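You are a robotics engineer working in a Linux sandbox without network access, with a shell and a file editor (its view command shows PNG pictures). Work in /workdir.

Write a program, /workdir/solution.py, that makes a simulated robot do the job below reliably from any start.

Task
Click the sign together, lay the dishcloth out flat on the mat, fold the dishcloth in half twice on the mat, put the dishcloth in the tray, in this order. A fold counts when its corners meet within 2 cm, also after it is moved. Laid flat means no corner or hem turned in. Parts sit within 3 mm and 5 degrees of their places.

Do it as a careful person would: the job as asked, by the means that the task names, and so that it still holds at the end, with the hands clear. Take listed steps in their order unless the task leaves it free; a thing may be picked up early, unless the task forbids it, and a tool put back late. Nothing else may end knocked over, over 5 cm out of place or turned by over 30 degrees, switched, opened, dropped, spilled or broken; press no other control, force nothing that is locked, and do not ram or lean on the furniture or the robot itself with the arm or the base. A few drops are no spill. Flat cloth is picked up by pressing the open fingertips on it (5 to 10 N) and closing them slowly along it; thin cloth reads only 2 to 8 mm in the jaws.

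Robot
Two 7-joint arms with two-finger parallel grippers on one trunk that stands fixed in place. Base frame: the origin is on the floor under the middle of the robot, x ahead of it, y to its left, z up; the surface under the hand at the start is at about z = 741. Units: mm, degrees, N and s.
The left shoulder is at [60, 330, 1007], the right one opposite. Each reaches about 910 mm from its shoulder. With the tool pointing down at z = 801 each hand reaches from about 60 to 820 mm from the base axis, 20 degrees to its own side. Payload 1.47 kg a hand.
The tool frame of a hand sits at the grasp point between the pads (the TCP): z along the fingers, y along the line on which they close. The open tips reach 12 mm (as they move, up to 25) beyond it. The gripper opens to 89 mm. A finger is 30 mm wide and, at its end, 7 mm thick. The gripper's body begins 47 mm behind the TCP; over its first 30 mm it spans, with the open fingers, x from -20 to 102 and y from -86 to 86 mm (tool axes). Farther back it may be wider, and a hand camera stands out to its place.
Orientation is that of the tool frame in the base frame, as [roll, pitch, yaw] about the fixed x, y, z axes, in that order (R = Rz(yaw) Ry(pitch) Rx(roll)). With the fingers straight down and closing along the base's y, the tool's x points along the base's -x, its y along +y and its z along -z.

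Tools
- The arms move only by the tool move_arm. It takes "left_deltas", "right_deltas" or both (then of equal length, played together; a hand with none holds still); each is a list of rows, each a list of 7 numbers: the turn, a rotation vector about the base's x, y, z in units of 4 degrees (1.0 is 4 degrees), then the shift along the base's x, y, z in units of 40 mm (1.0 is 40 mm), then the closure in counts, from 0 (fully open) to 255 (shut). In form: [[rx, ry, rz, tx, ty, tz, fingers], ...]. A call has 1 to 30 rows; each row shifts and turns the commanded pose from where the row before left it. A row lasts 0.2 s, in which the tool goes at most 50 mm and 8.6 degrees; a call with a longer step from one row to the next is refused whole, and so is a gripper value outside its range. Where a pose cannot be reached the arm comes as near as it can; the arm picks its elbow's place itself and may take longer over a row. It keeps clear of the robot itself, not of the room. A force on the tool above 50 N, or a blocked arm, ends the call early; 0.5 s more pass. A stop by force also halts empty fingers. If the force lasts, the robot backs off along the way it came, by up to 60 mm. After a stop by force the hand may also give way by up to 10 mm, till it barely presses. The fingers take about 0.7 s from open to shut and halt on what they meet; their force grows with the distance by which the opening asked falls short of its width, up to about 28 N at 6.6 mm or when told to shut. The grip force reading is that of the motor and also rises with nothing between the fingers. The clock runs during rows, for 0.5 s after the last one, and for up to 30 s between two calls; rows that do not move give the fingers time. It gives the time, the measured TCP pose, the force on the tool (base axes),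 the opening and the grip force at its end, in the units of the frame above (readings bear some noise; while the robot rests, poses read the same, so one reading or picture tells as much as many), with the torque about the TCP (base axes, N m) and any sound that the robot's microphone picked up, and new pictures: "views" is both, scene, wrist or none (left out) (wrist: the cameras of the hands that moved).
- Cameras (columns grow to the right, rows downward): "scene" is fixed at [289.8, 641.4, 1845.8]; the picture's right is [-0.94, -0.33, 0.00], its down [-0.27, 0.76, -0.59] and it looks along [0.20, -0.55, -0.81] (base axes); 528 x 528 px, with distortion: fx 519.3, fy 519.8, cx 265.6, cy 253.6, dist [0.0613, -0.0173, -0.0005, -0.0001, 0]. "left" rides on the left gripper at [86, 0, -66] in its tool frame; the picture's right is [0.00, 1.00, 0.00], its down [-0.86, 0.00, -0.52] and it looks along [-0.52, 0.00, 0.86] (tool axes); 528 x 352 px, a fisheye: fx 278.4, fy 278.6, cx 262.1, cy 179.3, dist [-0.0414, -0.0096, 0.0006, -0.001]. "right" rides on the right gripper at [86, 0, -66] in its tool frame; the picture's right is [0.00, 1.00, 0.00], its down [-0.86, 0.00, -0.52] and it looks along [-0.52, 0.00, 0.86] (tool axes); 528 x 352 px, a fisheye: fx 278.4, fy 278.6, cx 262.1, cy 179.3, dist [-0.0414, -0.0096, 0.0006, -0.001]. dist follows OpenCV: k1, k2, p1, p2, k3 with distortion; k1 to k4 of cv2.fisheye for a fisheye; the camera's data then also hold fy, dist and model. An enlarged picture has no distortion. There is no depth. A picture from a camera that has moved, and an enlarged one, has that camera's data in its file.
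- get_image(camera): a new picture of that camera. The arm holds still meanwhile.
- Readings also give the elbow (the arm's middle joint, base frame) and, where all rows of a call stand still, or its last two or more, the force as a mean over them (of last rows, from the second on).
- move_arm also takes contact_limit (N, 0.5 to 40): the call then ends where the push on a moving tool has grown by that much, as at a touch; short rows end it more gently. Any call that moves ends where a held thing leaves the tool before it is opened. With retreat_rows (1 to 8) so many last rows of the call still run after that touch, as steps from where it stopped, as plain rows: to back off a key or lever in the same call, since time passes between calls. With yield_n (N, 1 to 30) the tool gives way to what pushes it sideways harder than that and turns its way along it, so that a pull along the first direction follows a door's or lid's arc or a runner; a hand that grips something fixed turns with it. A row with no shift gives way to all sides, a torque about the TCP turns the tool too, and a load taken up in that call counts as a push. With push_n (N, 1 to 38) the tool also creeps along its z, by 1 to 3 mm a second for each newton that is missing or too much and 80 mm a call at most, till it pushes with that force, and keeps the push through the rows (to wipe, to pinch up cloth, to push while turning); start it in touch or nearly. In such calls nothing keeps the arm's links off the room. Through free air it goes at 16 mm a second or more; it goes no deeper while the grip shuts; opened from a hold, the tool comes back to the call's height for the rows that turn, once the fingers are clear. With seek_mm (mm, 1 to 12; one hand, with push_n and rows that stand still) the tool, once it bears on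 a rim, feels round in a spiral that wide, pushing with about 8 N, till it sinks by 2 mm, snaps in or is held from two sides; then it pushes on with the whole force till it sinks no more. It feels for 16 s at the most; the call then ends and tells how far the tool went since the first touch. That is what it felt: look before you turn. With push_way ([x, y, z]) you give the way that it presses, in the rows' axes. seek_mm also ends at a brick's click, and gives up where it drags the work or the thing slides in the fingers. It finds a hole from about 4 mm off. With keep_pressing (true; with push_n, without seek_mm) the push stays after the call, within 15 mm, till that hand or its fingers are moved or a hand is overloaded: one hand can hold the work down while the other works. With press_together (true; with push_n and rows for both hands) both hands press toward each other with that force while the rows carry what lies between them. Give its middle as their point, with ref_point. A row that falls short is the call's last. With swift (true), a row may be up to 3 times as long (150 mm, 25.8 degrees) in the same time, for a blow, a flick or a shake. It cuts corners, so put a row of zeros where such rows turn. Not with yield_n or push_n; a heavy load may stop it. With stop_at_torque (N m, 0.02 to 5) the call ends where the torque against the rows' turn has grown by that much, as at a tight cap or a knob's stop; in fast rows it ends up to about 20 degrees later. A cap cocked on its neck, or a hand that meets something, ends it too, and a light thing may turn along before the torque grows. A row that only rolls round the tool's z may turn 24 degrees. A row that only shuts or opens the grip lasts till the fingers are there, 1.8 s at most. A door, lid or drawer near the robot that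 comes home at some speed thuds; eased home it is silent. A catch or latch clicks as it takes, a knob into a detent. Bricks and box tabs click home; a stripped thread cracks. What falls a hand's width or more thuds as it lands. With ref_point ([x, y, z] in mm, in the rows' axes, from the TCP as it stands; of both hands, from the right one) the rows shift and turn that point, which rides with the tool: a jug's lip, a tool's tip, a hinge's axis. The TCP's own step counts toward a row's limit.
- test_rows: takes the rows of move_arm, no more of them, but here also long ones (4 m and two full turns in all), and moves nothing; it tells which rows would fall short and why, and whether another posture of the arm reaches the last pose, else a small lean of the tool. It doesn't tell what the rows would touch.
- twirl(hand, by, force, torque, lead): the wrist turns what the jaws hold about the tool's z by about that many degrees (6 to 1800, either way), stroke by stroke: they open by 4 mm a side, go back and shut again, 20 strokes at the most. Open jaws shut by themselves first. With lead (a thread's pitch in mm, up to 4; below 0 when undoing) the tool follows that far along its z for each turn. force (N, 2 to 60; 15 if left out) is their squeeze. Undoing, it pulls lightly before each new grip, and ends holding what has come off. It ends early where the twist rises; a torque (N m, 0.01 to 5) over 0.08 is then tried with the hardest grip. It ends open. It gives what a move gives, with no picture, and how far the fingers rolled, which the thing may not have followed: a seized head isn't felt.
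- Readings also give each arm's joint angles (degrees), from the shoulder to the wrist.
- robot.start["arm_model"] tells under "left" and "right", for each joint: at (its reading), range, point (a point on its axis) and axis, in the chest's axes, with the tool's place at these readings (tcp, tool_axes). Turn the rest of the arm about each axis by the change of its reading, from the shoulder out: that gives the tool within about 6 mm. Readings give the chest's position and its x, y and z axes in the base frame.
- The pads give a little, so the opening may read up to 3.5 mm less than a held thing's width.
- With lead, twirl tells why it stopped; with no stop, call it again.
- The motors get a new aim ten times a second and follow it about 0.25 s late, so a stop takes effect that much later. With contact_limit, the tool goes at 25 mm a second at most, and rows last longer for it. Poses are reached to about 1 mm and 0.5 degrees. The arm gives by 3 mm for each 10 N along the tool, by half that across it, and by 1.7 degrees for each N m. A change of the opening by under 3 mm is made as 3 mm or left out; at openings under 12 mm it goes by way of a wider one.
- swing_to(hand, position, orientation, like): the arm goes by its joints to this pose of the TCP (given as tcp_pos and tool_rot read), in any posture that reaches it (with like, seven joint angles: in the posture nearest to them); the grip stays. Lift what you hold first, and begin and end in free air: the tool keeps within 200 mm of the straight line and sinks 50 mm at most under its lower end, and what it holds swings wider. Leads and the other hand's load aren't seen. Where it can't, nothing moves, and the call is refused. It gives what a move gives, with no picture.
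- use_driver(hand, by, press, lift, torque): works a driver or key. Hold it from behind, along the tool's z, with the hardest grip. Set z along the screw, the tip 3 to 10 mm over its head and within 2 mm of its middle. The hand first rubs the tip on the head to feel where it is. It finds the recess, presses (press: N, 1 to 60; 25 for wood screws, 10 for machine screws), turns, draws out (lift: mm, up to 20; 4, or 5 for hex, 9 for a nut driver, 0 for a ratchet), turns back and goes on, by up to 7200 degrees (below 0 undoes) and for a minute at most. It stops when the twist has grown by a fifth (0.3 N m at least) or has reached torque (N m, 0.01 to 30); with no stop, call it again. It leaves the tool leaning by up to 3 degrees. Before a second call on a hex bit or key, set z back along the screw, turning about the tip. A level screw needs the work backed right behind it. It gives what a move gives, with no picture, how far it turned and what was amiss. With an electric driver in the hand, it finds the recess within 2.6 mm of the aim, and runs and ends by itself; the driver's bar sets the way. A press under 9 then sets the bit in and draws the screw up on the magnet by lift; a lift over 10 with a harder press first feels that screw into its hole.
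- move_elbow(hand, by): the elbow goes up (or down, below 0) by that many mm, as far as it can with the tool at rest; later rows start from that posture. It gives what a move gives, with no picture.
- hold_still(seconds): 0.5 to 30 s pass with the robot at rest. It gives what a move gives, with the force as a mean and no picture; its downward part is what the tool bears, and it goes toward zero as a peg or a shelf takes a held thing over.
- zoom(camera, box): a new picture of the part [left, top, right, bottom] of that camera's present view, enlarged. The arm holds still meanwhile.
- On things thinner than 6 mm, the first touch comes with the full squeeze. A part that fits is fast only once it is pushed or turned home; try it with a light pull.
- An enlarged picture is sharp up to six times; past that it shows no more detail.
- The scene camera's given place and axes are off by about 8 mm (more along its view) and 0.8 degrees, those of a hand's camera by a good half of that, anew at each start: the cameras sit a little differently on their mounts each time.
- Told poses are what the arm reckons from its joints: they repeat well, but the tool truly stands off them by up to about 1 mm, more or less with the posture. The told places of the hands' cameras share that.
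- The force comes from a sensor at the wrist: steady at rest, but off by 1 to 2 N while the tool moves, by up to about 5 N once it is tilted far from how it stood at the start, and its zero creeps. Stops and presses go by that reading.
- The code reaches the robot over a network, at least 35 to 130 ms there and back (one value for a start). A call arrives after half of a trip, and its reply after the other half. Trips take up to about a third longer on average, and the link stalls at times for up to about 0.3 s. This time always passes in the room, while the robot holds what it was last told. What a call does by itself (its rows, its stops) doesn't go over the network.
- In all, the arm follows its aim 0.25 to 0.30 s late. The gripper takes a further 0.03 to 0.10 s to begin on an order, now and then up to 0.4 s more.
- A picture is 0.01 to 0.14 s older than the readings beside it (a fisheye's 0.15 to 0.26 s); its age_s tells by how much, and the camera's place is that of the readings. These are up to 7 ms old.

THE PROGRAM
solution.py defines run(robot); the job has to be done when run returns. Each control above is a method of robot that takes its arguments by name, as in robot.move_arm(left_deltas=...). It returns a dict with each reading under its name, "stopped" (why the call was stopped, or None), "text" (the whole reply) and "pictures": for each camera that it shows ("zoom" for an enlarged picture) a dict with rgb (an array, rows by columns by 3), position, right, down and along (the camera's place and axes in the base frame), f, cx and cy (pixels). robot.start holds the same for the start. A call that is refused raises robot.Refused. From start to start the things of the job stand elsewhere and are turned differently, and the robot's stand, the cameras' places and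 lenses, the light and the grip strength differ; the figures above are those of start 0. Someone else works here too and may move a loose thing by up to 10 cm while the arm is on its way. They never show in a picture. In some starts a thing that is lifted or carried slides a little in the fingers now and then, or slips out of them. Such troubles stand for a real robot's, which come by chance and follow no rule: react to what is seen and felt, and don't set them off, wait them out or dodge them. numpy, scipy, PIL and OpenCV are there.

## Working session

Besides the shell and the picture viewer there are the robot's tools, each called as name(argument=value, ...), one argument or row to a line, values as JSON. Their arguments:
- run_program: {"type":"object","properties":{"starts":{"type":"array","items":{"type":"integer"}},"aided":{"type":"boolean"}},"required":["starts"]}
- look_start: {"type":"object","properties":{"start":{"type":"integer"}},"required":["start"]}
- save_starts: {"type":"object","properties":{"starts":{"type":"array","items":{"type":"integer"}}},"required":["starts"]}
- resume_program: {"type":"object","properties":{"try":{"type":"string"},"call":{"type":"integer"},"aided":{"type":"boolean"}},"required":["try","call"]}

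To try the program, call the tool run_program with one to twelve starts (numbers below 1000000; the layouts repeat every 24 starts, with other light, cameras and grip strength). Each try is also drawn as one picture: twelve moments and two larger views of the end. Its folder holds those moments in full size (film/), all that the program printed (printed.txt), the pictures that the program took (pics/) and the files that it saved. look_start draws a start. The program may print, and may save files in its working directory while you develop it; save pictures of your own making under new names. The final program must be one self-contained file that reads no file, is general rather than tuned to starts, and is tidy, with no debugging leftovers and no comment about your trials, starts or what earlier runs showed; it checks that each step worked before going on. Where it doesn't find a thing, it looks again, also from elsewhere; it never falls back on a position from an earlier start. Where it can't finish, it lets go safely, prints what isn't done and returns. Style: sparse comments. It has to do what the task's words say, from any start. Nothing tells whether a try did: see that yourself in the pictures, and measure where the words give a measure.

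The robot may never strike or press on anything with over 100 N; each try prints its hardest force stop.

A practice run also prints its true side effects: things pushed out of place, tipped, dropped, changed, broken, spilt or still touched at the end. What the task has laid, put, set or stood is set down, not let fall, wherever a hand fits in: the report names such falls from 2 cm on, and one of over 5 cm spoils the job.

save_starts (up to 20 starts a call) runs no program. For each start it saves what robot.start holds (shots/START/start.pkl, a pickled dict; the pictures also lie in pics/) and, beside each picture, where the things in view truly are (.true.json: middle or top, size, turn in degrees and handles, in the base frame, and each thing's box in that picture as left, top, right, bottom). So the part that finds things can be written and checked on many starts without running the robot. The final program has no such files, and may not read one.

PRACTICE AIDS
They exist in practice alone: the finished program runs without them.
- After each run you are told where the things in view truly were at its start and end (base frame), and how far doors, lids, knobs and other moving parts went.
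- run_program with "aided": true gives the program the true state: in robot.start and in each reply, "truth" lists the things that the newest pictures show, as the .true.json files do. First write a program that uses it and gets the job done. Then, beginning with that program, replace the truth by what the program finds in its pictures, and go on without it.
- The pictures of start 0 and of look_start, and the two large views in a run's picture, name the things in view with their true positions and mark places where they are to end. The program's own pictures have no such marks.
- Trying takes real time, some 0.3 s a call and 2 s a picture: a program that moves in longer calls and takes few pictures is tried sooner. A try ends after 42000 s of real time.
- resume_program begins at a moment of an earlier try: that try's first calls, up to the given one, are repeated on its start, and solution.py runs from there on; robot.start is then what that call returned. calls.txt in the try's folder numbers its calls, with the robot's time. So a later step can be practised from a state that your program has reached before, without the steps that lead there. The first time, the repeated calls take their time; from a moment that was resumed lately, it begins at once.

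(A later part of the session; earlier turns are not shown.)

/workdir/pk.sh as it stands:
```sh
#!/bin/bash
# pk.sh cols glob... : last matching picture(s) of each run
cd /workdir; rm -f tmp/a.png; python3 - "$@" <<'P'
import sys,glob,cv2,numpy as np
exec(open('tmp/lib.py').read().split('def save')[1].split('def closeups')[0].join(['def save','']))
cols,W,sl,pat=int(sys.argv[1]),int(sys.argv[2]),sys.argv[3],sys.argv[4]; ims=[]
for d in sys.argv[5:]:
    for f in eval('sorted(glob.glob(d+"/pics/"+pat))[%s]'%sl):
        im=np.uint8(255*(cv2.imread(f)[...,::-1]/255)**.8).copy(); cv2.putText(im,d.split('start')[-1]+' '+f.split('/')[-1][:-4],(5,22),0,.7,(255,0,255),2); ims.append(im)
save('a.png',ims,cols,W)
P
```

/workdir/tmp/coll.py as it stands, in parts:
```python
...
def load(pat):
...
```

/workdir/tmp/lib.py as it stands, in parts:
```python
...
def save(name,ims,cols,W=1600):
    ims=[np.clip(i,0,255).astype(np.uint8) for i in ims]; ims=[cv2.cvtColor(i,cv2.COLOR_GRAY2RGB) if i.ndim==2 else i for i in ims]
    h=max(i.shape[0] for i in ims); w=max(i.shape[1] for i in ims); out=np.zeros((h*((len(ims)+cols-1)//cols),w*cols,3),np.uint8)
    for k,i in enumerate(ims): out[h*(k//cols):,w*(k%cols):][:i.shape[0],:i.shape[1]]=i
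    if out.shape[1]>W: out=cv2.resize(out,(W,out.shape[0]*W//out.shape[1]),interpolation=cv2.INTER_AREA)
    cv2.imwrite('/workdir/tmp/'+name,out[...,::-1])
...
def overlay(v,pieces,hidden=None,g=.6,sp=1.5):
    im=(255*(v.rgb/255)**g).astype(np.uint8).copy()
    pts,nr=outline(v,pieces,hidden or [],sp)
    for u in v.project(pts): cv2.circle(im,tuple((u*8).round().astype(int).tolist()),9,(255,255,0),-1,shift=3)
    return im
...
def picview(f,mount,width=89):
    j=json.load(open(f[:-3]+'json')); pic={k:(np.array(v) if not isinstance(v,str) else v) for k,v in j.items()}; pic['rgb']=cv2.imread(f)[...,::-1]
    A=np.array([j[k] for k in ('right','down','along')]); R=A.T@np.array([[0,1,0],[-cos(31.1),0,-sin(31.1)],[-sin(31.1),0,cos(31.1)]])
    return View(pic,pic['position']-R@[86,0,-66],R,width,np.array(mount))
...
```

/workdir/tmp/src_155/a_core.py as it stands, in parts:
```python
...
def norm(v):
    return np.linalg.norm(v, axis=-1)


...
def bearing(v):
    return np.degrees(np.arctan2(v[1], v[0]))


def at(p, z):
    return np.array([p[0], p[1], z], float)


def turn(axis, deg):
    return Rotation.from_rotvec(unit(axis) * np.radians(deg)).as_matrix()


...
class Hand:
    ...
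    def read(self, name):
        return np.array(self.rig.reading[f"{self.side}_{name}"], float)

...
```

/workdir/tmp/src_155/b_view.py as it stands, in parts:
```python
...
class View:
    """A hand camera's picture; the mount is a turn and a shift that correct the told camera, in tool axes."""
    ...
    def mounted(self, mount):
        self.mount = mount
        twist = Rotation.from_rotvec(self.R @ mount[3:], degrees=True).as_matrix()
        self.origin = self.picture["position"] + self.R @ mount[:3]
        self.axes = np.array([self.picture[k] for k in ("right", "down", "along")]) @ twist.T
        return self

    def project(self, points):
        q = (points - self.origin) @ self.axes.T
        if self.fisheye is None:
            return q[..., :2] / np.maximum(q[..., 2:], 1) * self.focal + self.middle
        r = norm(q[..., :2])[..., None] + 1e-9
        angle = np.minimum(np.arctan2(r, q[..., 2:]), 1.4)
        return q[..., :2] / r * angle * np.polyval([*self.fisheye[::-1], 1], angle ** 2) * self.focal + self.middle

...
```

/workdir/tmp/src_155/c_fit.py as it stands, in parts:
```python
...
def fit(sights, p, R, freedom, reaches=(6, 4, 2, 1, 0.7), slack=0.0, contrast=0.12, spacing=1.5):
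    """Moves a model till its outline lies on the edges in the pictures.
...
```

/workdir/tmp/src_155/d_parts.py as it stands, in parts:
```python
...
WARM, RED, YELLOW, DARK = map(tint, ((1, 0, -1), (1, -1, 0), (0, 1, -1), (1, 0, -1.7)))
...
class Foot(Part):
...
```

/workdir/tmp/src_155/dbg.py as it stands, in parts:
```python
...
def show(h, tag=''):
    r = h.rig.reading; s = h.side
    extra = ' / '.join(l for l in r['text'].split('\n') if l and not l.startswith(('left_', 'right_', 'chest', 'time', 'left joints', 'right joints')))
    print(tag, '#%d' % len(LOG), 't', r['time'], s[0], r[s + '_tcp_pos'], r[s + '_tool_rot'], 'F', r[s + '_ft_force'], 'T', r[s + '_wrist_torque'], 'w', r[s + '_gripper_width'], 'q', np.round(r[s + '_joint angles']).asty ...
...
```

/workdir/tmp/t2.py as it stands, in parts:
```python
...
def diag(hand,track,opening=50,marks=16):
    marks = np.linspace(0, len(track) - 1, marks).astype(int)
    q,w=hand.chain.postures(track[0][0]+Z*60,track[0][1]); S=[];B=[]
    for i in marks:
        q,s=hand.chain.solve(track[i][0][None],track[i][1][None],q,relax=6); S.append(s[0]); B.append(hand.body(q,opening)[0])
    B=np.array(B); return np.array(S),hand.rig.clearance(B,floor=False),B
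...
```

View /workdir/tmp/a.png

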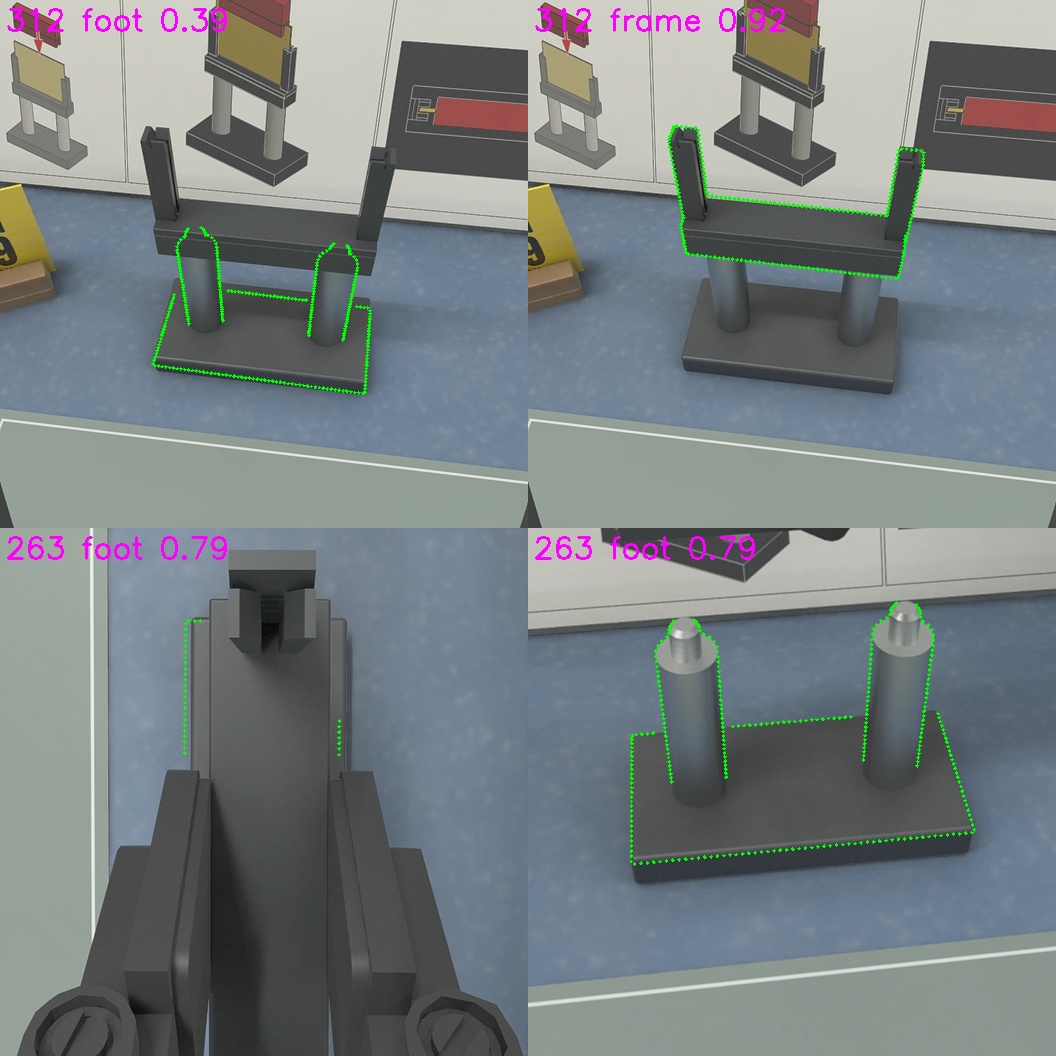

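```bash
cd /workdir; head -66 runs/155_start146/log.txt | cut -c1-150 | grep -v "^#[0-9]*       \["; ls runs/155_start146/pics | head -60 | tr '\n' ' '; cat src/b_view.py src/c_fit.py
```

```text
#23 tray sure 0.88 [ 616. -452.  740.] -4.0
#29 near cloth foot 122.0 False
#29  rec m3 foot True [0.9 0.9 0.9] [712.  -2. 754.]
#81 tray sure 0.83 [ 618. -446.  740.] -4.5
#88 near cloth card 87.0 False
#88  rec m6 card True [0.88 0.51 0.88] [723. 162. 778.]
#92 near cloth clip 95.0 False
#92  rec m9 clip True [1. 1. 1.] [749. 254. 755.]
#97 near cloth frame 200.0 False
#97  rec m12 frame True [1.   0.88 1.  ] [ 750. -218.  768.]
#101 near cloth post 200.0 False
#101  rec m20 post True [0.42 0.44 0.71 0.62 0.8  0.8  0.53 0.45] [ 669. -189.  749.]
#111 cover [[-223,493,-30],[-220,215,-51],[138,186,1],[159,457,0]]
#111 cover m0.79 a0.82 yaw -4 at [-46,334] warp 12 err 37 w [271,272]
#148 near cloth post 48.0 False
#148  rec m29 post True [0.47 0.59 0.79 0.67 1.   1.   0.59 0.38 0.23] [614. 200. 749.]
#148 PLAN post right True
#153   meas m29 post sup 0.95 [ 668.1 -188.9  748.3] d [-1.   0.4 -0.5] [ 0.   0.  -0.3]
#158 FAILED swing_to was refused: it found no way there; nothing moved < call _logged swing go click_in
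#165   meas m30 post sup 0.85 [717.8  33.1 837.6] d [ 0.2  0.3 -1.5] [-0.9 -0.  -0. ]
#165   meas m32 post sup 0.55 [717.9  33.  832.6] d [0.2 0.2 1.6] [-0.9  0.  -0. ]
#165   meas m34 post sup 0.52 [717.9  32.5 826.1] d [ 0.2 -0.2  3. ] [1. 0. 0.]
#165   meas m36 post sup 0.65 [717.4  31.1 838.1] d [-0.2  0.   2.5] [ 4.   0.1 -0. ]
#165   meas m38 post sup 0.40 [717.6  32.9 828.2] d [-0.   1.9  0.6] [ 2.4  0.  -0. ]
#165   meas m40 post sup 0.38 [717.6  32.6 821.3] d [-0.1  1.6  1.8] [ 2.4 -0.1  0. ]
#165   meas m42 post sup 0.52 [717.7  32.6 840. ] d [ 0.1 -1.2 -2.9] [-5.5 -0.1 -0. ]
#165   meas m44 post sup 0.52 [717.8  31.4 837.3] d [ 0.2 -2.4  2.4] [-4.2 -0.1 -0. ]
#165   meas m46 post sup 0.43 [717.8  32.1 828.5] d [ 0.2 -1.7  1.6] [-3.5 -0.  -0. ]
#167   meas m48 foot sup 0.64 [715.5   0.3 752.1] d [-2.2  0.  -0.4] [-0.   0.  -0.6]
#172 post 0 0 left [ 0.6  -0.04  7.03] [ 0.4 -0.4 -0.7]
#179   pushed [ 0.2  -0.64  0.43] [ 0.9 -0.2  1.1]
#192   meas m50 foot sup 0.86 [714.    0.2 752.1] d [-1.5 -0.  -0. ] [-0.   0.   0.4]
#192   meas m51 post sup 0.95 [714.3  31.9 788.5] d [ 0.2 -0.3 -0.6] [ 0.  -0.1 -0. ]
#192 check post 0.95 -0.6
#192 PLAN post right True
#200   meas m52 post sup 1.00 [616.4 201.  748.7] d [ 2.1  1.3 -0.4] [ 0.  -0.   0.6]
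#214   meas m53 post sup 0.80 [715.4 -31.1 837.7] d [ 0.2 -0.1 -1.4] [-0. -0. -0.]
#214   meas m55 post sup 0.63 [715.5 -31.1 833.4] d [ 0.3 -0.1  2.3] [ 0. -0. -0.]
#214   meas m57 post sup 0.45 [715.4 -31.1 825.4] d [ 0.3 -0.1  2.4] [-0.3 -0.  -0. ]
#214   meas m59 post sup 0.58 [715.2 -32.4 837.7] d [0.  0.3 2.3] [ 5.9 -0.   0. ]
#214   meas m61 post sup 0.39 [715.2 -30.9 828. ] d [0.  1.8 0.5] [ 2. -0.  0.]
#214   meas m63 post sup 0.36 [715.3 -30.6 817.4] d [ 0.2  2.1 -2.1] [ 1.4 -0.   0. ]
#214   meas m65 post sup 0.43 [715.4 -31.2 840.3] d [ 0.3 -1.2 -2.6] [-6. -0. -0.]
#214   meas m67 post sup 0.79 [715.4 -31.1 837.7] d [ 0.3 -1.1  2.8] [-9.8  0.  -0. ]
#214   meas m69 post sup 0.44 [715.5 -31.8 828.5] d [ 0.4 -1.8  1.6] [-2.9 -0.  -0. ]
#216   meas m71 foot sup 0.75 [715.6   0.  751.8] d [ 0.1 -0.2 -0.4] [ 0.  0. -0.]
#221 post 0 0 left [-0.48 -0.78  6.12] [ 0.7 -0.6 -0.6]
#226   pushed [ 0.22 -0.78  1.92] [-0.2 -1.  -0.1]
000_left.json 000_left.png 000_right.json 000_right.png 000_scene.json 000_scene.png 006_left.json 006_left.png 009_left.json 009_left.png 013_left.json 013_left.png 020_right.json 020_right.png 024_right.json 024_right.png 027_right.json 027_right.png 033_left.json 033_left.png 034_zoom.json 034_zoom.png 041_zoom.json 041_zoom.png 047_zoom.json 047_zoom.png 051_zoom.json 051_zoom.png 054_zoom.json 054_zoom.png 061_zoom.json 061_zoom.png 064_zoom.json 064_zoom.png 068_zoom.json 068_zoom.png 074_zoom.json 074_zoom.png 078_zoom.json 078_zoom.png 082_zoom.json 082_zoom.png 085_zoom.json 085_zoom.png 089_zoom.json 089_zoom.png 095_zoom.json 095_zoom.png 098_zoom.json 098_zoom.png 106_left.json 106_left.png 107_zoom.json 107_zoom.png 110_left.json 110_left.png 111_zoom.json 111_zoom.png 116_right.json 116_right.png # ----------------------------------------------------------------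 cameras

class View:
    """A hand camera's picture; the mount is a turn and a shift that correct the told camera, in tool axes."""

    def __init__(self, picture, p, R, width, mount=np.zeros(6)):
        self.picture, self.p, self.R, self.width = picture, p, R, float(width)
        self.rgb = picture["rgb"].astype(np.float32)
        self.size = np.array(self.rgb.shape[1::-1])
        self.focal = np.array([picture["f"], picture.get("fy", picture["f"])])
        self.middle = np.array([picture["cx"], picture["cy"]])
        self.fisheye = picture["dist"] if picture.get("model") == "fisheye" else None
        self.mounted(mount)

    def mounted(self, mount):
        self.mount = mount
        twist = Rotation.from_rotvec(self.R @ mount[3:], degrees=True).as_matrix()
        self.origin = self.picture["position"] + self.R @ mount[:3]
        self.axes = np.array([self.picture[k] for k in ("right", "down", "along")]) @ twist.T
        return self

    def project(self, points):
        q = (points - self.origin) @ self.axes.T
        if self.fisheye is None:
            return q[..., :2] / np.maximum(q[..., 2:], 1) * self.focal + self.middle
        r = norm(q[..., :2])[..., None] + 1e-9
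        angle = np.minimum(np.arctan2(r, q[..., 2:]), 1.4)
        return q[..., :2] / r * angle * np.polyval([*self.fisheye[::-1], 1], angle ** 2) * self.focal + self.middle

    def rays(self, pixels):
        q = (np.asarray(pixels, float) - self.middle) / self.focal
        if self.fisheye is None:
            return unit(np.concatenate([q, np.ones_like(q[..., :1])], -1)) @ self.axes
        angle = r = norm(q)[..., None] + 1e-9
        for _ in range(6):
            angle = r / np.polyval([*self.fisheye[::-1], 1], angle ** 2)
        return np.concatenate([q / r * np.sin(angle), np.cos(angle)], -1) @ self.axes

    def onto(self, pixels, z):
        rays = self.rays(pixels)
        return self.origin + rays * (z - self.origin[2]) / np.minimum(rays[..., 2:], -1e-3)


class Eye:
    def __init__(self, hand):
        self.hand, self.mount, self.calibrated = hand, np.zeros(6), False
        start = hand.rig.robot.start
        first = start["pictures"].get(hand.side) or hand.rig.call("get_image", camera=hand.side)["pictures"][hand.side]
        self.lens = View(first, hand.p, hand.R, hand.width)
        self.place = hand.R.T @ (first["position"] - hand.p)
        self.axis = hand.R.T @ first["along"]

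    def view(self, picture):
        return View(picture, self.hand.p, self.hand.R, self.hand.width, self.mount)

    def wide(self):
        self.hand.rig.settle()
        return self.view(self.hand.rig.call("get_image", camera=self.hand.side)["pictures"][self.hand.side])

    def zoom(self, point, size):
        """An enlarged picture about this many millimetres across."""
        hand, lens = self.hand, self.lens.mounted(self.mount)
        hand.rig.settle()
        point = lens.p + lens.R @ hand.R.T @ (point - hand.p)
        half = np.clip(np.arctan(size / 2 / norm(point - lens.origin)) * lens.focal[0], 30, lens.size[1] / 2 - 1)
        middle = np.clip(lens.project(point), half, lens.size - half)
        box = [int(v) for v in (*(middle - half), *(middle + half))]
        return self.view(hand.rig.call("zoom", camera=hand.side, box=box)["pictures"]["zoom"])

    def pose(self, point, R, distance, pitch=0.0):
        """Where the TCP has to be to see the point at this distance, so many degrees above the picture's middle."""
        return point - R @ (turn(Y, pitch) @ self.axis * distance + self.place)

    def vantages(self, point, azimuths, tilts, distances, pitch=12.0, alone=False):
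        """Reachable, clear poses (p, R, q, strain) from which the point is seen."""
        hand = self.hand
        poses = [(self.pose(point, tool(azimuth, tilt), distance, pitch), tool(azimuth, tilt))
                 for azimuth in azimuths for tilt in tilts for distance in distances]
        q, strain = hand.chain.postures(*map(np.array, zip(*poses)))
        clear = hand.room(q, 89, alone=alone) > 12
        return [(*pose, q[i], strain[i]) for i, pose in enumerate(poses) if clear[i] and strain[i] < 9]
# ---------------------------------------------------------------- outlines

def block(x, y, z):
    return np.array(list(itertools.product(x, y, z)), float)


def barrel(rings, x=0.0):
    """A convex body of revolution about z, from (radius, height) pairs."""
    return np.array([(x + r * cos(a), r * sin(a), z) for r, z in rings for a in range(0, 360, 15)])


def fingers(width):
    w, t = width / 2, tip(width)
    pieces = (block((-15, 15), (w, w + 7), (t - 40, t)), block((-10, 10), (w + 7, w + 14), (t - 40, t - 13)),
              block((-18, 18), (w - 1, w + 21), (t - 52, t - 33)), block((-19, 19), (max(w - 8, 2), w + 34), (t - 66, t - 50)),
              block((-20, 20), (max(w - 22, 0), w + 52), (t - 90, t - 62)))
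    return [piece * (1, side, 1) for piece in pieces for side in (1, -1)]


PALM = [block((-52, 38), (-52, 52), (-260, -46)), block((30, 110), (-20, 20), (-125, -60))]


def placed(pieces, p, R):
    return [piece @ R.T + p for piece in pieces]


def stencil(view, pieces, margin=0.0):
    """The pixels that convex pieces cover, grown by a margin in pixels."""
    mask = np.zeros(view.rgb.shape[:2], np.uint8)
    for piece in pieces:
        ahead = piece[(piece - view.origin) @ view.axes[2] > 5]
        if len(ahead):
            hull = cv2.convexHull(np.clip(view.project(ahead) * 8, -30000, 30000).round().astype(np.int32))
            cv2.fillConvexPoly(mask, hull, 1, shift=3)
    return cv2.distanceTransform(1 - mask, cv2.DIST_L2, 3) <= margin


def own_hand(view, margin):
    return stencil(view, placed(fingers(view.width), view.p, view.R), margin)


def sample(image, pixels):
    pixels = np.asarray(pixels, np.float32)
    flat = pixels.reshape(len(pixels), -1, 2)
    values = cv2.remap(image.astype(np.float32), flat, None, cv2.INTER_LINEAR, borderMode=cv2.BORDER_REPLICATE)
    return values.reshape(pixels.shape[:-1] + image.shape[2:])


def outline(view, pieces, screens, spacing):
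    """Points on the outline of convex pieces that no screening box hides, and the outward normals in the picture."""
    flat = [view.project(piece).astype(np.float32) for piece in pieces]
    orders = [cv2.convexHull(corners, returnPoints=False)[:, 0] for corners in flat]
    points, normals = [], []
    for i, (piece, order) in enumerate(zip(pieces, orders)):
        for a, b in zip(order, np.roll(order, -1)):
            n = int(norm(piece[b] - piece[a]) / spacing + 0.6)
            along = flat[i][b] - flat[i][a]
            if n == 0 or norm(along) < 1.5:
                continue
            normal = unit([along[1], -along[0]])
            line = piece[a] + (piece[b] - piece[a]) * (ramp(n) - 0.5 / n)[:, None]
            for point, outside in zip(line, (view.project(line) + 2 * normal).tolist()):
                if all(j == i or cv2.pointPolygonTest(flat[j][orders[j]], outside, False) < 0 for j in range(len(pieces))):
                    points.append(point)
                    normals.append(normal)
    points, normals = np.reshape(points, (-1, 3)), np.reshape(normals, (-1, 2))
    pixels = view.project(points)
    shown = ((pixels > 3) & (pixels < view.size - 4)).all(1)
    for box in screens:
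        shown &= ~box.hides(view.origin, points, 1.5)
    return points[shown], normals[shown]


def edges(likeness, pixels, normals, reach):
    """Offset and height of the steepest fall in likeness along each normal; with several kinds of likeness any counts."""
    t = np.arange(-int(reach) - 4, int(reach) + 5)
    across = normals[:, None, None, ::-1] * (1, -1) * np.array([-2, 0, 2])[:, None]
    profile = sample(likeness, pixels[:, None, None] + normals[:, None, None] * t[:, None, None] + across).mean(2)
    fall = (profile[:, :-6] + 2 * profile[:, 1:-5] + 2 * profile[:, 2:-4]
            - 2 * profile[:, 4:-2] - 2 * profile[:, 5:-1] - profile[:, 6:]) / 5
    fall, t = fall if likeness.ndim == 2 else norm(np.maximum(fall, 0)), t[3:-3]
    best = 1 + (fall * (1 - 0.3 * (t / t[-1]) ** 2))[:, 1:-1].argmax(1)
    a, b, c = (fall[np.arange(len(best)), best + k] for k in (-1, 0, 1))
    return t[best] + np.clip((a - c) / (2 * np.minimum(a - 2 * b + c, -1e-6)), -1, 1), b


def fit(sights, p, R, freedom, reaches=(6, 4, 2, 1, 0.7), slack=0.0, contrast=0.12, spacing=1.5):
    """Moves a model till its outline lies on the edges in the pictures.

    A sight is (view, likeness, screens, pieces); freedom is how far the model may be expected to shift and turn
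    along its own axes, slack how far true edges may lie off it. Returns the pose and the share of the outline that an edge confirms.
    """
    freedom, state, support = np.array(freedom, float), np.zeros(6), 0.0

    def pose(v):
        return p + R @ (v[:3] * freedom[:3]), R @ Rotation.from_rotvec(v[3:] * freedom[3:], degrees=True).as_matrix()

    for reach in reaches:
        p1, R1 = pose(state)
        found, heights = [], []
        for view, likeness, screens, pieces in sights:
            points, normals = outline(view, placed(pieces, p1, R1), screens, spacing)
            if len(points):
                scale = view.focal[0] / norm(points - view.origin)
                offsets, height = edges(likeness, view.project(points), normals, max(2, (reach + slack) * scale.mean()))
                found.append((view, (points - p1) @ R1, view.project(points) + normals * offsets[:, None], normals / scale[:, None]))
                heights.append(height)
        if sum(map(len, heights)) < 12:
            return p1, R1, 0.0
        heights = np.concatenate(heights)
        weights = np.clip(heights / contrast - 0.5, 0, 1)

        def misses(v):
            p2, R2 = pose(v)
            return np.concatenate([((view.project(local @ R2.T + p2) - target) * normal).sum(1) for view, local, target, normal in found])

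        for _ in range(4):
            miss = misses(state)
            J = np.stack([(misses(state + 1e-3 * d) - miss) / 1e-3 for d in np.eye(6)], 1)
            weight = weights / (1 + (miss / (0.3 * reach + 2 * slack)) ** 2) ** 2 / (0.6 * reach) ** 2
            state = state - np.linalg.solve(J.T @ (J * weight[:, None]) + np.eye(6), J.T @ (weight * miss) + state)
        if reach >= 1:
            support = np.mean((np.abs(misses(state)) < reach + slack) & (heights > contrast))
    return *pose(state), support
```

```bash
cd /workdir; cat tmp/lib.py | cut -c1-220; cat runs/155_start146/pics/041_zoom.json; sed -n 28,100p runs/155_start146/calls.txt | cut -c1-130 | head -30
```

```text
import glob,pickle
exec(''.join(open(f).read() for f in sorted(glob.glob('/workdir/src/[a-z]_*.py')))+open('/workdir/src/dbg.py').read())
class Fake:
    def __init__(s,n): s.start=pickle.load(open(f'/workdir/shots/{n}/start.pkl','rb'))
def survey(n):
    d=glob.glob(f'/workdir/runs/04[45]_start{n+24}/out.pkl')[0]; o=pickle.load(open(d,'rb'))
    T={}
    for t in o.pop('truth'): T.setdefault(t['name'],[]).append(t)
    return {k:View(*v) for k,v in o.items()},T
def save(name,ims,cols,W=1600):
    ims=[np.clip(i,0,255).astype(np.uint8) for i in ims]; ims=[cv2.cvtColor(i,cv2.COLOR_GRAY2RGB) if i.ndim==2 else i for i in ims]
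    h=max(i.shape[0] for i in ims); w=max(i.shape[1] for i in ims); out=np.zeros((h*((len(ims)+cols-1)//cols),w*cols,3),np.uint8)
    for k,i in enumerate(ims): out[h*(k//cols):,w*(k%cols):][:i.shape[0],:i.shape[1]]=i
    if out.shape[1]>W: out=cv2.resize(out,(W,out.shape[0]*W//out.shape[1]),interpolation=cv2.INTER_AREA)
    cv2.imwrite('/workdir/tmp/'+name,out[...,::-1])
def closeups(n):
    o=pickle.load(open(f'/workdir/runs/046_start{n}/out.pkl','rb')); return {k:View(*v) for k,v in o.items()}
def overlay(v,pieces,hidden=None,g=.6,sp=1.5):
    im=(255*(v.rgb/255)**g).astype(np.uint8).copy()
    pts,nr=outline(v,pieces,hidden or [],sp)
    for u in v.project(pts): cv2.circle(im,tuple((u*8).round().astype(int).tolist()),9,(255,255,0),-1,shift=3)
    return im
def dark(v): return -np.log(cv2.GaussianBlur(v.rgb[...,2],(0,0),.8)+12)
import json
def picview(f,mount,width=89):
    j=json.load(open(f[:-3]+'json')); pic={k:(np.array(v) if not isinstance(v,str) else v) for k,v in j.items()}; pic['rgb']=cv2.imread(f)[...,::-1]
    A=np.array([j[k] for k in ('right','down','along')]); R=A.T@np.array([[0,1,0],[-cos(31.1),0,-sin(31.1)],[-sin(31.1),0,cos(31.1)]])
    return View(pic,pic['position']-R@[86,0,-66],R,width,np.array(mount))
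def unpack(t):
    pic=dict(t[0]); pic['rgb']=cv2.imdecode(pic['rgb'],1); return View(pic,*t[1:])
KINDS={'foot':Foot,'post':Post,'frame':Frame,'card':Card,'clip':Clip}
def dataset(pat='runs/06[01]_start*/data.pkl'):
    for f in sorted(glob.glob(pat)):
        o=pickle.load(open(f,'rb')); rig=Rig(Fake(0)); st=o['state']; rig.mat,rig.low,rig.high=st['mat'],st['low'],st['high']
        rig.fixtures={k:[Box(*b) for b in v] for k,v in st['fixtures'].items()}
        rig.parts=[KINDS[n](*pose) for n,pose in st['parts'] if n!='post']+[true_part(t) for t in o['truth'].get('sign post',[])]
        yield int(f.split('start')[1].split('/')[0]),rig,o
{"position": [703.7, 150.8, 950.4], "right": [-0.9988, -0.05, -0.0002], "down": [-0.0456, 0.9147, -0.4016], "along": [0.0203, -0.4011, -0.9158], "f": 735.7, "cx": 265.8, "cy": 451.4, "age_s": 0.26}28 47.6 s get_image
29 47.9 s zoom
30 50.0 s swing_to
31 53.9 s swing_to
32 55.0 s swing_to
33 56.3 s hold_still
34 56.4 s zoom
35 58.3 s swing_to
36 60.8 s swing_to
37 61.9 s swing_to
38 63.3 s hold_still
39 63.4 s zoom
40 65.8 s swing_to
41 67.2 s hold_still
42 67.3 s zoom
43 70.7 s swing_to
44 72.1 s hold_still
45 72.2 s zoom
46 74.1 s swing_to
47 77.2 s swing_to
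48 78.4 s swing_to
49 79.8 s hold_still
50 79.8 s zoom
51 81.7 s swing_to
52 83.1 s hold_still
53 83.2 s zoom
54 84.9 s swing_to
55 86.3 s hold_still
56 86.3 s zoom
57 89.2 s swing_to
```

```bash
cd /workdir/tmp; cat > t_cal.py <<'E'
exec(open('/workdir/tmp/lib.py').read())
import sys
def calviews(d):
    fs=sorted(glob.glob(d+'/pics/*_zoom.png')); wides=sorted(glob.glob(d+'/pics/*_left.png')+glob.glob(d+'/pics/*_right.png'))
    num=lambda f:int(f.split('/')[-1].split('_')[0])
    fs=sorted(fs,key=num); W=sorted(map(num,wides)); a=num(fs[0]); b=min(w for w in W if w>a+3)
    return [f for f in fs[1:] if num(f)<b]
def solve(views,p,R,show=None):
    foot=Foot(p,R); seen=[]; sups=[]
    for view in views:
        p1,R1,support=fit([(view,WARM(view),[],[foot.face])],p,R,(8,8,8,2,2,3),(16,12,8,5,3,2,1,0.6,0.4),spacing=2); sups.append(support)
        if show is not None: show.append(overlay(view,[foot.face@R1.T+p1]))
        if support>0.6: seen.append((view,view.project(foot.face@R1.T+p1)))
    def misses(v):
        face=foot.face@(turn(Z,v[9])@R).T+p+v[6:9]
        return np.ravel([(view.mounted(v[:6]).project(face)-corners)*norm(p-view.origin)/view.focal[0] for view,corners in seen])
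    r=least_squares(lambda v:np.r_[misses(v)/0.4,v[:3]/4,v[3:6]/0.4,v[8]/0.5],np.zeros(10),loss="soft_l1"); v=r.x
    m=misses(v).reshape(len(seen),-1)
    C=np.linalg.inv(r.jac.T@r.jac)
    return v,np.round(sups,2),m.std(1).round(2),np.sqrt(np.diag(C))
if __name__=='__main__':
    d='/workdir/runs/'+sys.argv[1]; fs=calviews(d); print(len(fs)); F=np.array(eval(sys.argv[2]),float); ims=[]
    views=[picview(f,np.zeros(6)) for f in fs]
    for grp in (views[:7],views[7:]):
        v,s,m,sd=solve(grp,F,turn(Z,-90),ims); print(v,s,m,sd,sep='\n'); print([ (round(bearing(w.R[:,0])),round(np.degrees(np.arccos(-w.R[2,2]))),round(norm(w.origin-F))) for w in grp])
    save('a.png',ims,5,1500)
E
rm -f a.png; python3 t_cal.py 155_start146 715,0,740
```

```text
14
[ 0.33 -2.19  2.47 -0.07  0.16  0.39 -0.19 -0.12 -0.58 -0.25]
[0.97 0.96 0.91 0.99 0.91 1.   0.99]
[0.23 0.1  0.11 0.07 0.08 0.19 0.21]
[0.35 0.38 0.22 0.14 0.09 0.26 0.07 0.07 0.14 0.29]
[(-87, 55, 257), (-87, 15, 212), (-27, 15, 257), (-27, 55, 214), (33, 15, 212), (3, 35, 258), (33, 55, 259)]
[-6.78 -0.31  4.85  0.44  0.76 -0.38  2.65  0.24  1.18  0.07]
[0.98 1.   0.97 0.93 1.   0.93 0.99]
[0.19 0.39 0.17 0.23 0.65 0.31 0.29]
[0.44 0.46 0.31 0.17 0.13 0.32 0.08 0.07 0.22 0.35]
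[(87, 55, 254), (57, 35, 253), (87, 15, 210), (27, 15, 209), (27, 55, 209), (-33, 15, 208), (-34, 55, 253)]
```

View /workdir/tmp/a.png

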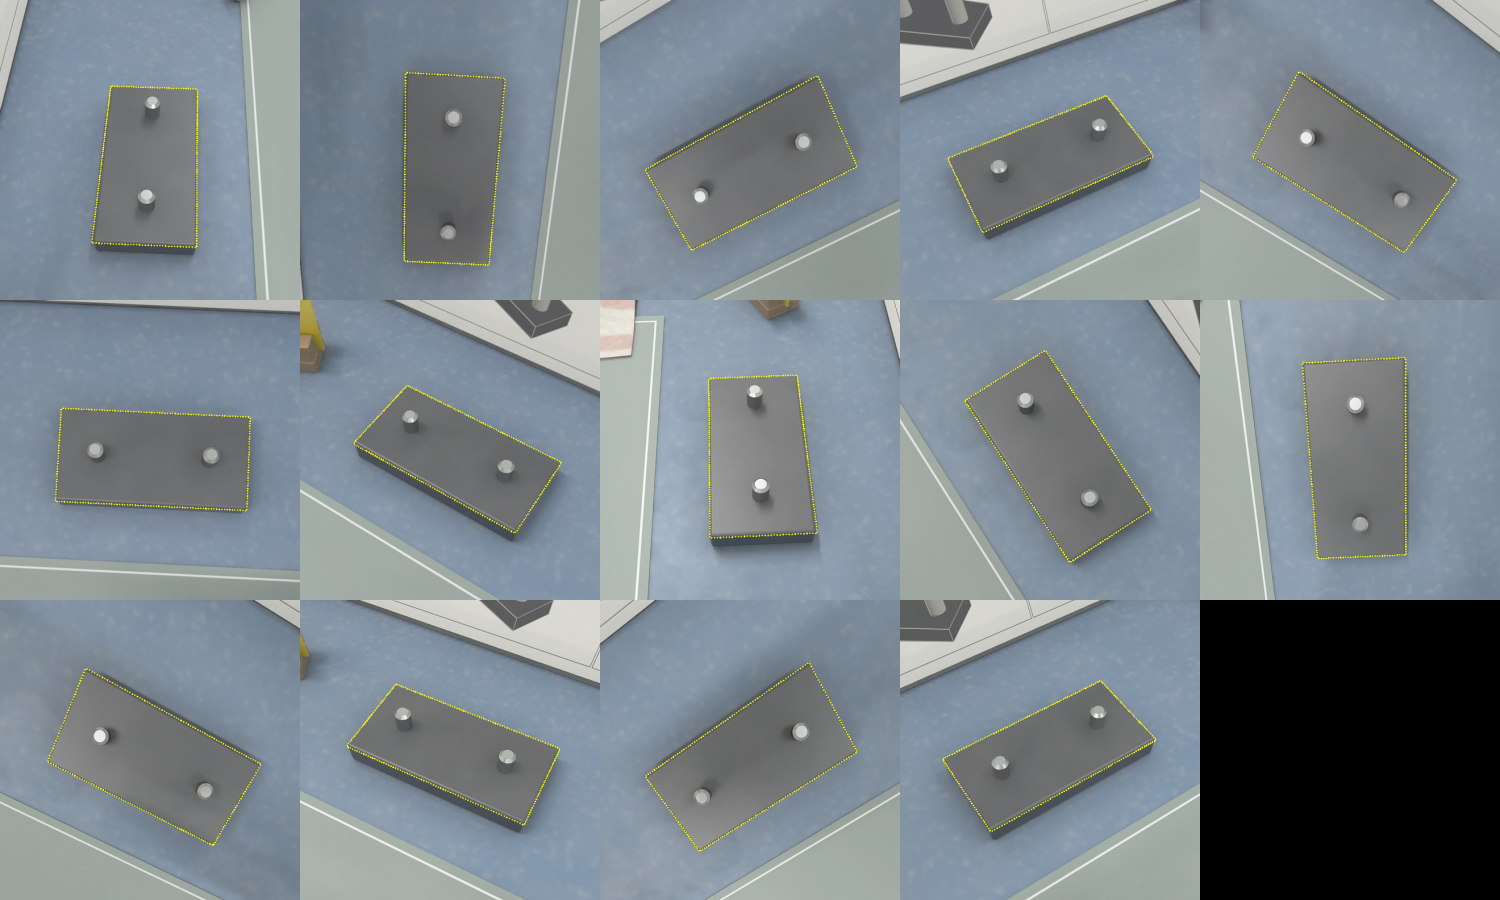

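```bash
cd /workdir/tmp; cat > t_cal2.py <<'E'
exec(open('/workdir/tmp/t_cal.py').read().split("if __name__")[0])
out={}
for d in sorted(glob.glob('/workdir/runs/1[345][4475]_start1[2-6][0-9]')):
    if not d.split('/')[-1].startswith(('134','144','147','155')): continue
    n=int(d.split('start')[1]); T={}
    for f in glob.glob('/workdir/shots/%d/pics/*.true.json'%(n%24)):
        j=json.load(open(f)); j=j if isinstance(j,list) else next(v for v in j.values() if isinstance(v,list))
        for t in j: T[t['name']]=t
    F=at(np.array(T['mat']['top'])+(225,100,0),740); R=turn(Z,-90)
    try: fs=calviews(d)
    except Exception as e: print(d,e); continue
    views=[picview(f,np.zeros(6)) for f in fs]
    # split by hand: the left hand's views come first
    az=[bearing(v.R[:,0]) for v in views]; nums=[int(f.split('/')[-1].split('_')[0]) for f in fs]
    if len(views)!=14: print(d,len(views)); continue
    rec=[]
    for view in views:
        face=Foot.face; p1,R1,s=fit([(view,WARM(view),[],[face])],F,R,(8,8,8,2,2,3),(16,12,8,5,3,2,1,0.6,0.4),spacing=2)
        pic={**view.picture,'rgb':np.zeros((2,2,3))}
        rec.append((pic,view.p,view.R,s,view.project(face@R1.T+p1)))
    out[d.split('/')[-1]]=(F,rec)
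pickle.dump(out,open('cal.pkl','wb')); print(len(out))
E
time python3 t_cal2.py
```

```text
48
real	0m15.675s
user	0m15.305s
sys	0m0.352s
```

```bash
cd /workdir/tmp; cat > t_cal3.py <<'E'
exec(open('/workdir/tmp/lib.py').read())
D=pickle.load(open('cal.pkl','rb')); R=turn(Z,-90)
def old(F,rec):
    seen=[(View(pic,p,Rr,89),c) for pic,p,Rr,s,c in rec if s>.6]
    def misses(v):
        face=Foot.face@(turn(Z,v[9])@R).T+F+v[6:9]
        return np.ravel([(view.mounted(v[:6]).project(face)-corners)*norm(F-view.origin)/view.focal[0] for view,corners in seen])
    v=least_squares(lambda v:np.r_[misses(v)/0.4,v[:3]/4,v[3:6]/0.4,v[8]/0.5],np.zeros(10),loss="soft_l1").x
    return v,misses(v).std()
if __name__=='__main__':
  rows=[]
  for k,(F,rec) in D.items():
    a,b=old(F,rec[:7]),old(F,rec[7:]); rows+=[np.r_[a[0],a[1]],np.r_[b[0],b[1]]]
    if max(norm(a[0][6:9]),norm(b[0][6:9]))>1.4: print(k,a[0],round(a[1],2),'\n            ',b[0],round(b[1],2))
  rows=np.array(rows)
  for h in (0,1): print(rows[h::2].mean(0),rows[h::2].std(0),sep='\n')
E
python3 t_cal3.py
```

```text
134_start120 [ 0.58 -1.96  4.88 -0.61 -0.18  0.46 -1.25 -0.64 -0.66 -0.25] 0.28 
             [-2.73  2.55 10.68  0.43 -0.13 -0.55 -0.03 -0.83  0.42 -0.03] 0.21
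134_start123 [ 1.45 -2.71 -0.64  0.15  0.1  -0.04 -0.63  1.32 -0.93  0.44] 0.23 
             [-5.24 -1.21  7.41  0.07 -0.16  0.47  0.18  0.11  0.77 -0.06] 0.19
134_start126 [-0.18 -0.9   1.49 -0.44 -0.28 -0.22 -0.51  0.44 -1.6   0.17] 0.23 
             [-0.04  1.12 -3.41  0.46 -0.07 -0.18 -1.19  1.66  1.01  0.09] 0.26
144_start138 [-8.09  3.32  5.8   0.73  0.28 -0.03 -0.16 -0.09 -0.67  0.44] 0.23 
             [-0.2   1.89 -0.9   0.13  0.54  0.29  0.75  0.35  1.14  0.1 ] 0.15
144_start139 [-0.55  2.44 -3.   -0.36 -0.47 -0.25 -1.25 -1.47 -1.55  0.  ] 0.33 
             [-5.18  2.03 -3.08  0.28  0.1   0.27  0.14 -0.54  0.19 -0.4 ] 0.16
144_start140 [ 3.69  0.5  -4.52  0.06 -0.45 -0.01 -0.56 -0.78  0.02  0.16] 0.29 
             [  5.41   1.42 -10.58   0.     0.36   0.21  -0.06  -1.47   1.09  -0.5 ] 0.27
147_start144 [ 4.07  3.55  4.39  0.36  0.66  0.1   1.07  0.95 -0.37  0.37] 0.24 
             [-0.39 -3.07 -5.89 -0.24 -0.25 -0.04 -0.02  0.18  0.94  0.3 ] 0.15
147_start146 [ 0.61 -1.81  2.32  0.07  0.13  0.25 -0.14 -0.07 -0.32 -0.06] 0.2 
             [-7.45 -0.31  4.74  0.5   0.88 -0.43  2.22  0.36  1.11  0.15] 0.55
147_start148 [-5.19 -1.53  7.53  0.18 -0.13 -0.43 -0.06  1.06 -0.24  0.29] 0.2 
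             [-2.31  3.04 -7.76 -0.2   0.19 -0.46 -0.96  0.26  1.01 -0.53] 0.39
155_start139 [-0.18  1.71 -3.27 -0.54 -0.51 -0.28 -1.27 -1.41 -1.1  -0.02] 0.28 
             [-4.88  2.9  -2.93  0.55  0.01  0.14  0.17 -0.62  0.23 -0.14] 0.17
155_start146 [ 0.33 -2.19  2.47 -0.07  0.16  0.39 -0.19 -0.12 -0.58 -0.25] 0.17 
             [-6.78 -0.31  4.85  0.44  0.76 -0.38  2.65  0.24  1.18  0.07] 0.54
155_start148 [-5.12 -1.09  7.5   0.4  -0.14 -0.67  0.07  1.03 -0.28  0.59] 0.21 
             [-2.    3.08 -7.7  -0.23  0.14 -0.32 -0.89  0.34  1.07 -0.68] 0.38
155_start157 [-1.99  4.47  2.75  0.2  -0.57 -0.16 -0.9  -0.68 -0.5   0.12] 0.33 
             [-3.19 -0.    3.29 -0.18 -0.06 -0.12  1.56 -0.63  0.89 -0.03] 0.3
[-1.19  0.64  1.19  0.05  0.02 -0.18 -0.09 -0.1  -0.43  0.18  0.22]
[3.39 2.8  4.67 0.34 0.33 0.34 0.52 0.66 0.39 0.27 0.1 ]
[-0.48 -0.18  1.38 -0.03  0.11 -0.11  0.15  0.04  0.57 -0.04  0.23]
[3.72 3.56 5.75 0.32 0.34 0.26 0.73 0.48 0.4  0.24 0.11]
```

```bash
cd /workdir/tmp; cat > t_cal4.py <<'E'
exec(open('/workdir/tmp/t_cal3.py').read().split("if __name__")[0])
for k in ('155_start146','155_start148','155_start157'):
  F,rec=D[k]; rec=rec[7:]
  print(k)
  for i in range(7): v,s=old(F,rec[:i]+rec[i+1:]); print(i,v,round(s,2),round(bearing(rec[i][2][:,0])),round(np.degrees(np.arccos(-rec[i][2][2,2]))))
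E
python3 t_cal4.py; grep -n "" ../runs/155_start146/calls.txt | sed -n 57,82p | cut -c1-60 | tr '\n' ' '
```

```text
155_start146
0 [-6.86  0.35  4.43  0.83  0.83 -0.93  2.69  0.38  1.54  0.72] 0.53 87 55
1 [-7.   -0.89  4.62  0.23  0.82 -0.27  2.56  0.23  1.21 -0.09] 0.53 57 35
2 [-7.13  0.1   4.93  0.58  0.81 -0.45  2.54  0.28  1.07  0.24] 0.57 87 15
3 [-7.06 -0.64  4.84  0.34  0.82 -0.31  2.67  0.21  1.2  -0.04] 0.56 27 15
4 [-5.52 -0.5   5.73  0.38  0.34 -0.3   2.65  0.16  0.38 -0.04] 0.28 27 55
5 [-6.77  0.08  4.82  0.54  0.82 -0.41  2.78  0.41  1.48  0.12] 0.54 -33 15
6 [-6.65  0.14  4.56  0.49  0.74 -0.22  2.71  0.09  1.63 -0.11] 0.52 -34 55
155_start148
0 [-3.49  3.39 -7.5  -0.1   0.42 -0.46 -0.98  0.44  0.51 -0.5 ] 0.41 115 15
1 [-4.    3.2  -7.62 -0.1   0.62 -0.63 -0.72  0.26  0.46 -0.37] 0.33 85 35
2 [-1.78  2.12 -7.79 -0.55  0.09 -0.06 -0.92  0.23  1.33 -1.02] 0.32 -5 55
3 [-1.94  3.   -7.57 -0.26  0.11 -0.29 -0.87  0.35  0.99 -0.73] 0.41 25 15
4 [-1.12  3.92 -7.79 -0.07 -0.05 -0.19 -0.98  0.4   1.48 -0.76] 0.28 55 55
5 [-2.17  2.71 -7.56 -0.32  0.16 -0.39 -0.82  0.3   0.92 -0.64] 0.4 -35 15
6 [-1.71  2.89 -7.78 -0.2   0.1  -0.54 -0.91  0.42  1.   -0.44] 0.38 -65 35
155_start157
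0 [-3.01  0.14  3.42 -0.15 -0.1  -0.09  1.61 -0.64  0.88 -0.07] 0.32 94 35
1 [-3.19  0.1   3.28 -0.16 -0.05 -0.08  1.58 -0.59  0.86 -0.05] 0.32 124 15
2 [-2.99 -0.43  3.35 -0.35 -0.11  0.09  1.57 -0.7   0.87 -0.29] 0.25 5 55
3 [-3.24  0.2   3.27 -0.13 -0.04 -0.14  1.55 -0.62  0.89  0.01] 0.32 34 15
4 [-2.55 -0.58  3.34 -0.34 -0.21 -0.15  1.56 -0.62  1.11 -0.07] 0.24 64 55
5 [-4.43  0.36  2.91 -0.    0.28 -0.26  1.36 -0.51  0.9   0.17] 0.27 -26 35
6 [-3.27  1.6   3.6   0.19 -0.09 -0.18  1.76 -0.77  0.56  0.18] 0.25 -55 15
57:57 89.2 s swing_to 58:58 91.2 s swing_to 59:59 94.5 s swing_to 60:60 96.0 s hold_still 61:61 96.0 s zoom 62:62 97.8 s swing_to 63:63 99.2 s hold_still 64:64 99.2 s zoom 65:65 101.8 s swing_to 66:66 103.2 s hold_still 67:67 103.3 s zoom 68:68 105.6 s swing_to 69:69 107.1 s hold_still 70:70 107.3 s zoom 71:71 110.0 s swing_to 72:72 111.4 s hold_still 73:73 111.5 s zoom 74:74 113.4 s swing_to 75:75 116.3 s swing_to 76:76 117.4 s swing_to 77:77 118.8 s hold_still 78:78 118.9 s zoom 79:79 120.6 s swing_to 80:80 122.0 s hold_still 81:81 122.3 s zoom 82:82 133.8 s swing_to 
```

```bash
cd /workdir; rm -f tmp/a.png; ./pk.sh 4 1500 "-2:" "*_zoom.png" runs/155_start148 runs/155_start156; grep -h "press left" runs/1[45][4-7]_start*/log.txt | awk '{gsub(/[\[\]]/," "); print $6}' | sort -n | awk '{a[NR]=$1} END{for(i=0;i<=20;i++) printf "%s ",a[int(1+i*(NR-1)/20)]; print NR}'
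```

```text
-3.11 -2.32 -2.29 -2.05 -1.94 -1.91 -1.72 -1.43 -1.14 -0.94 -0.84 -0.77 -0.62 -0.29 -0. 0.02 0.43 0.55 1.07 1.88 3.75 50
```

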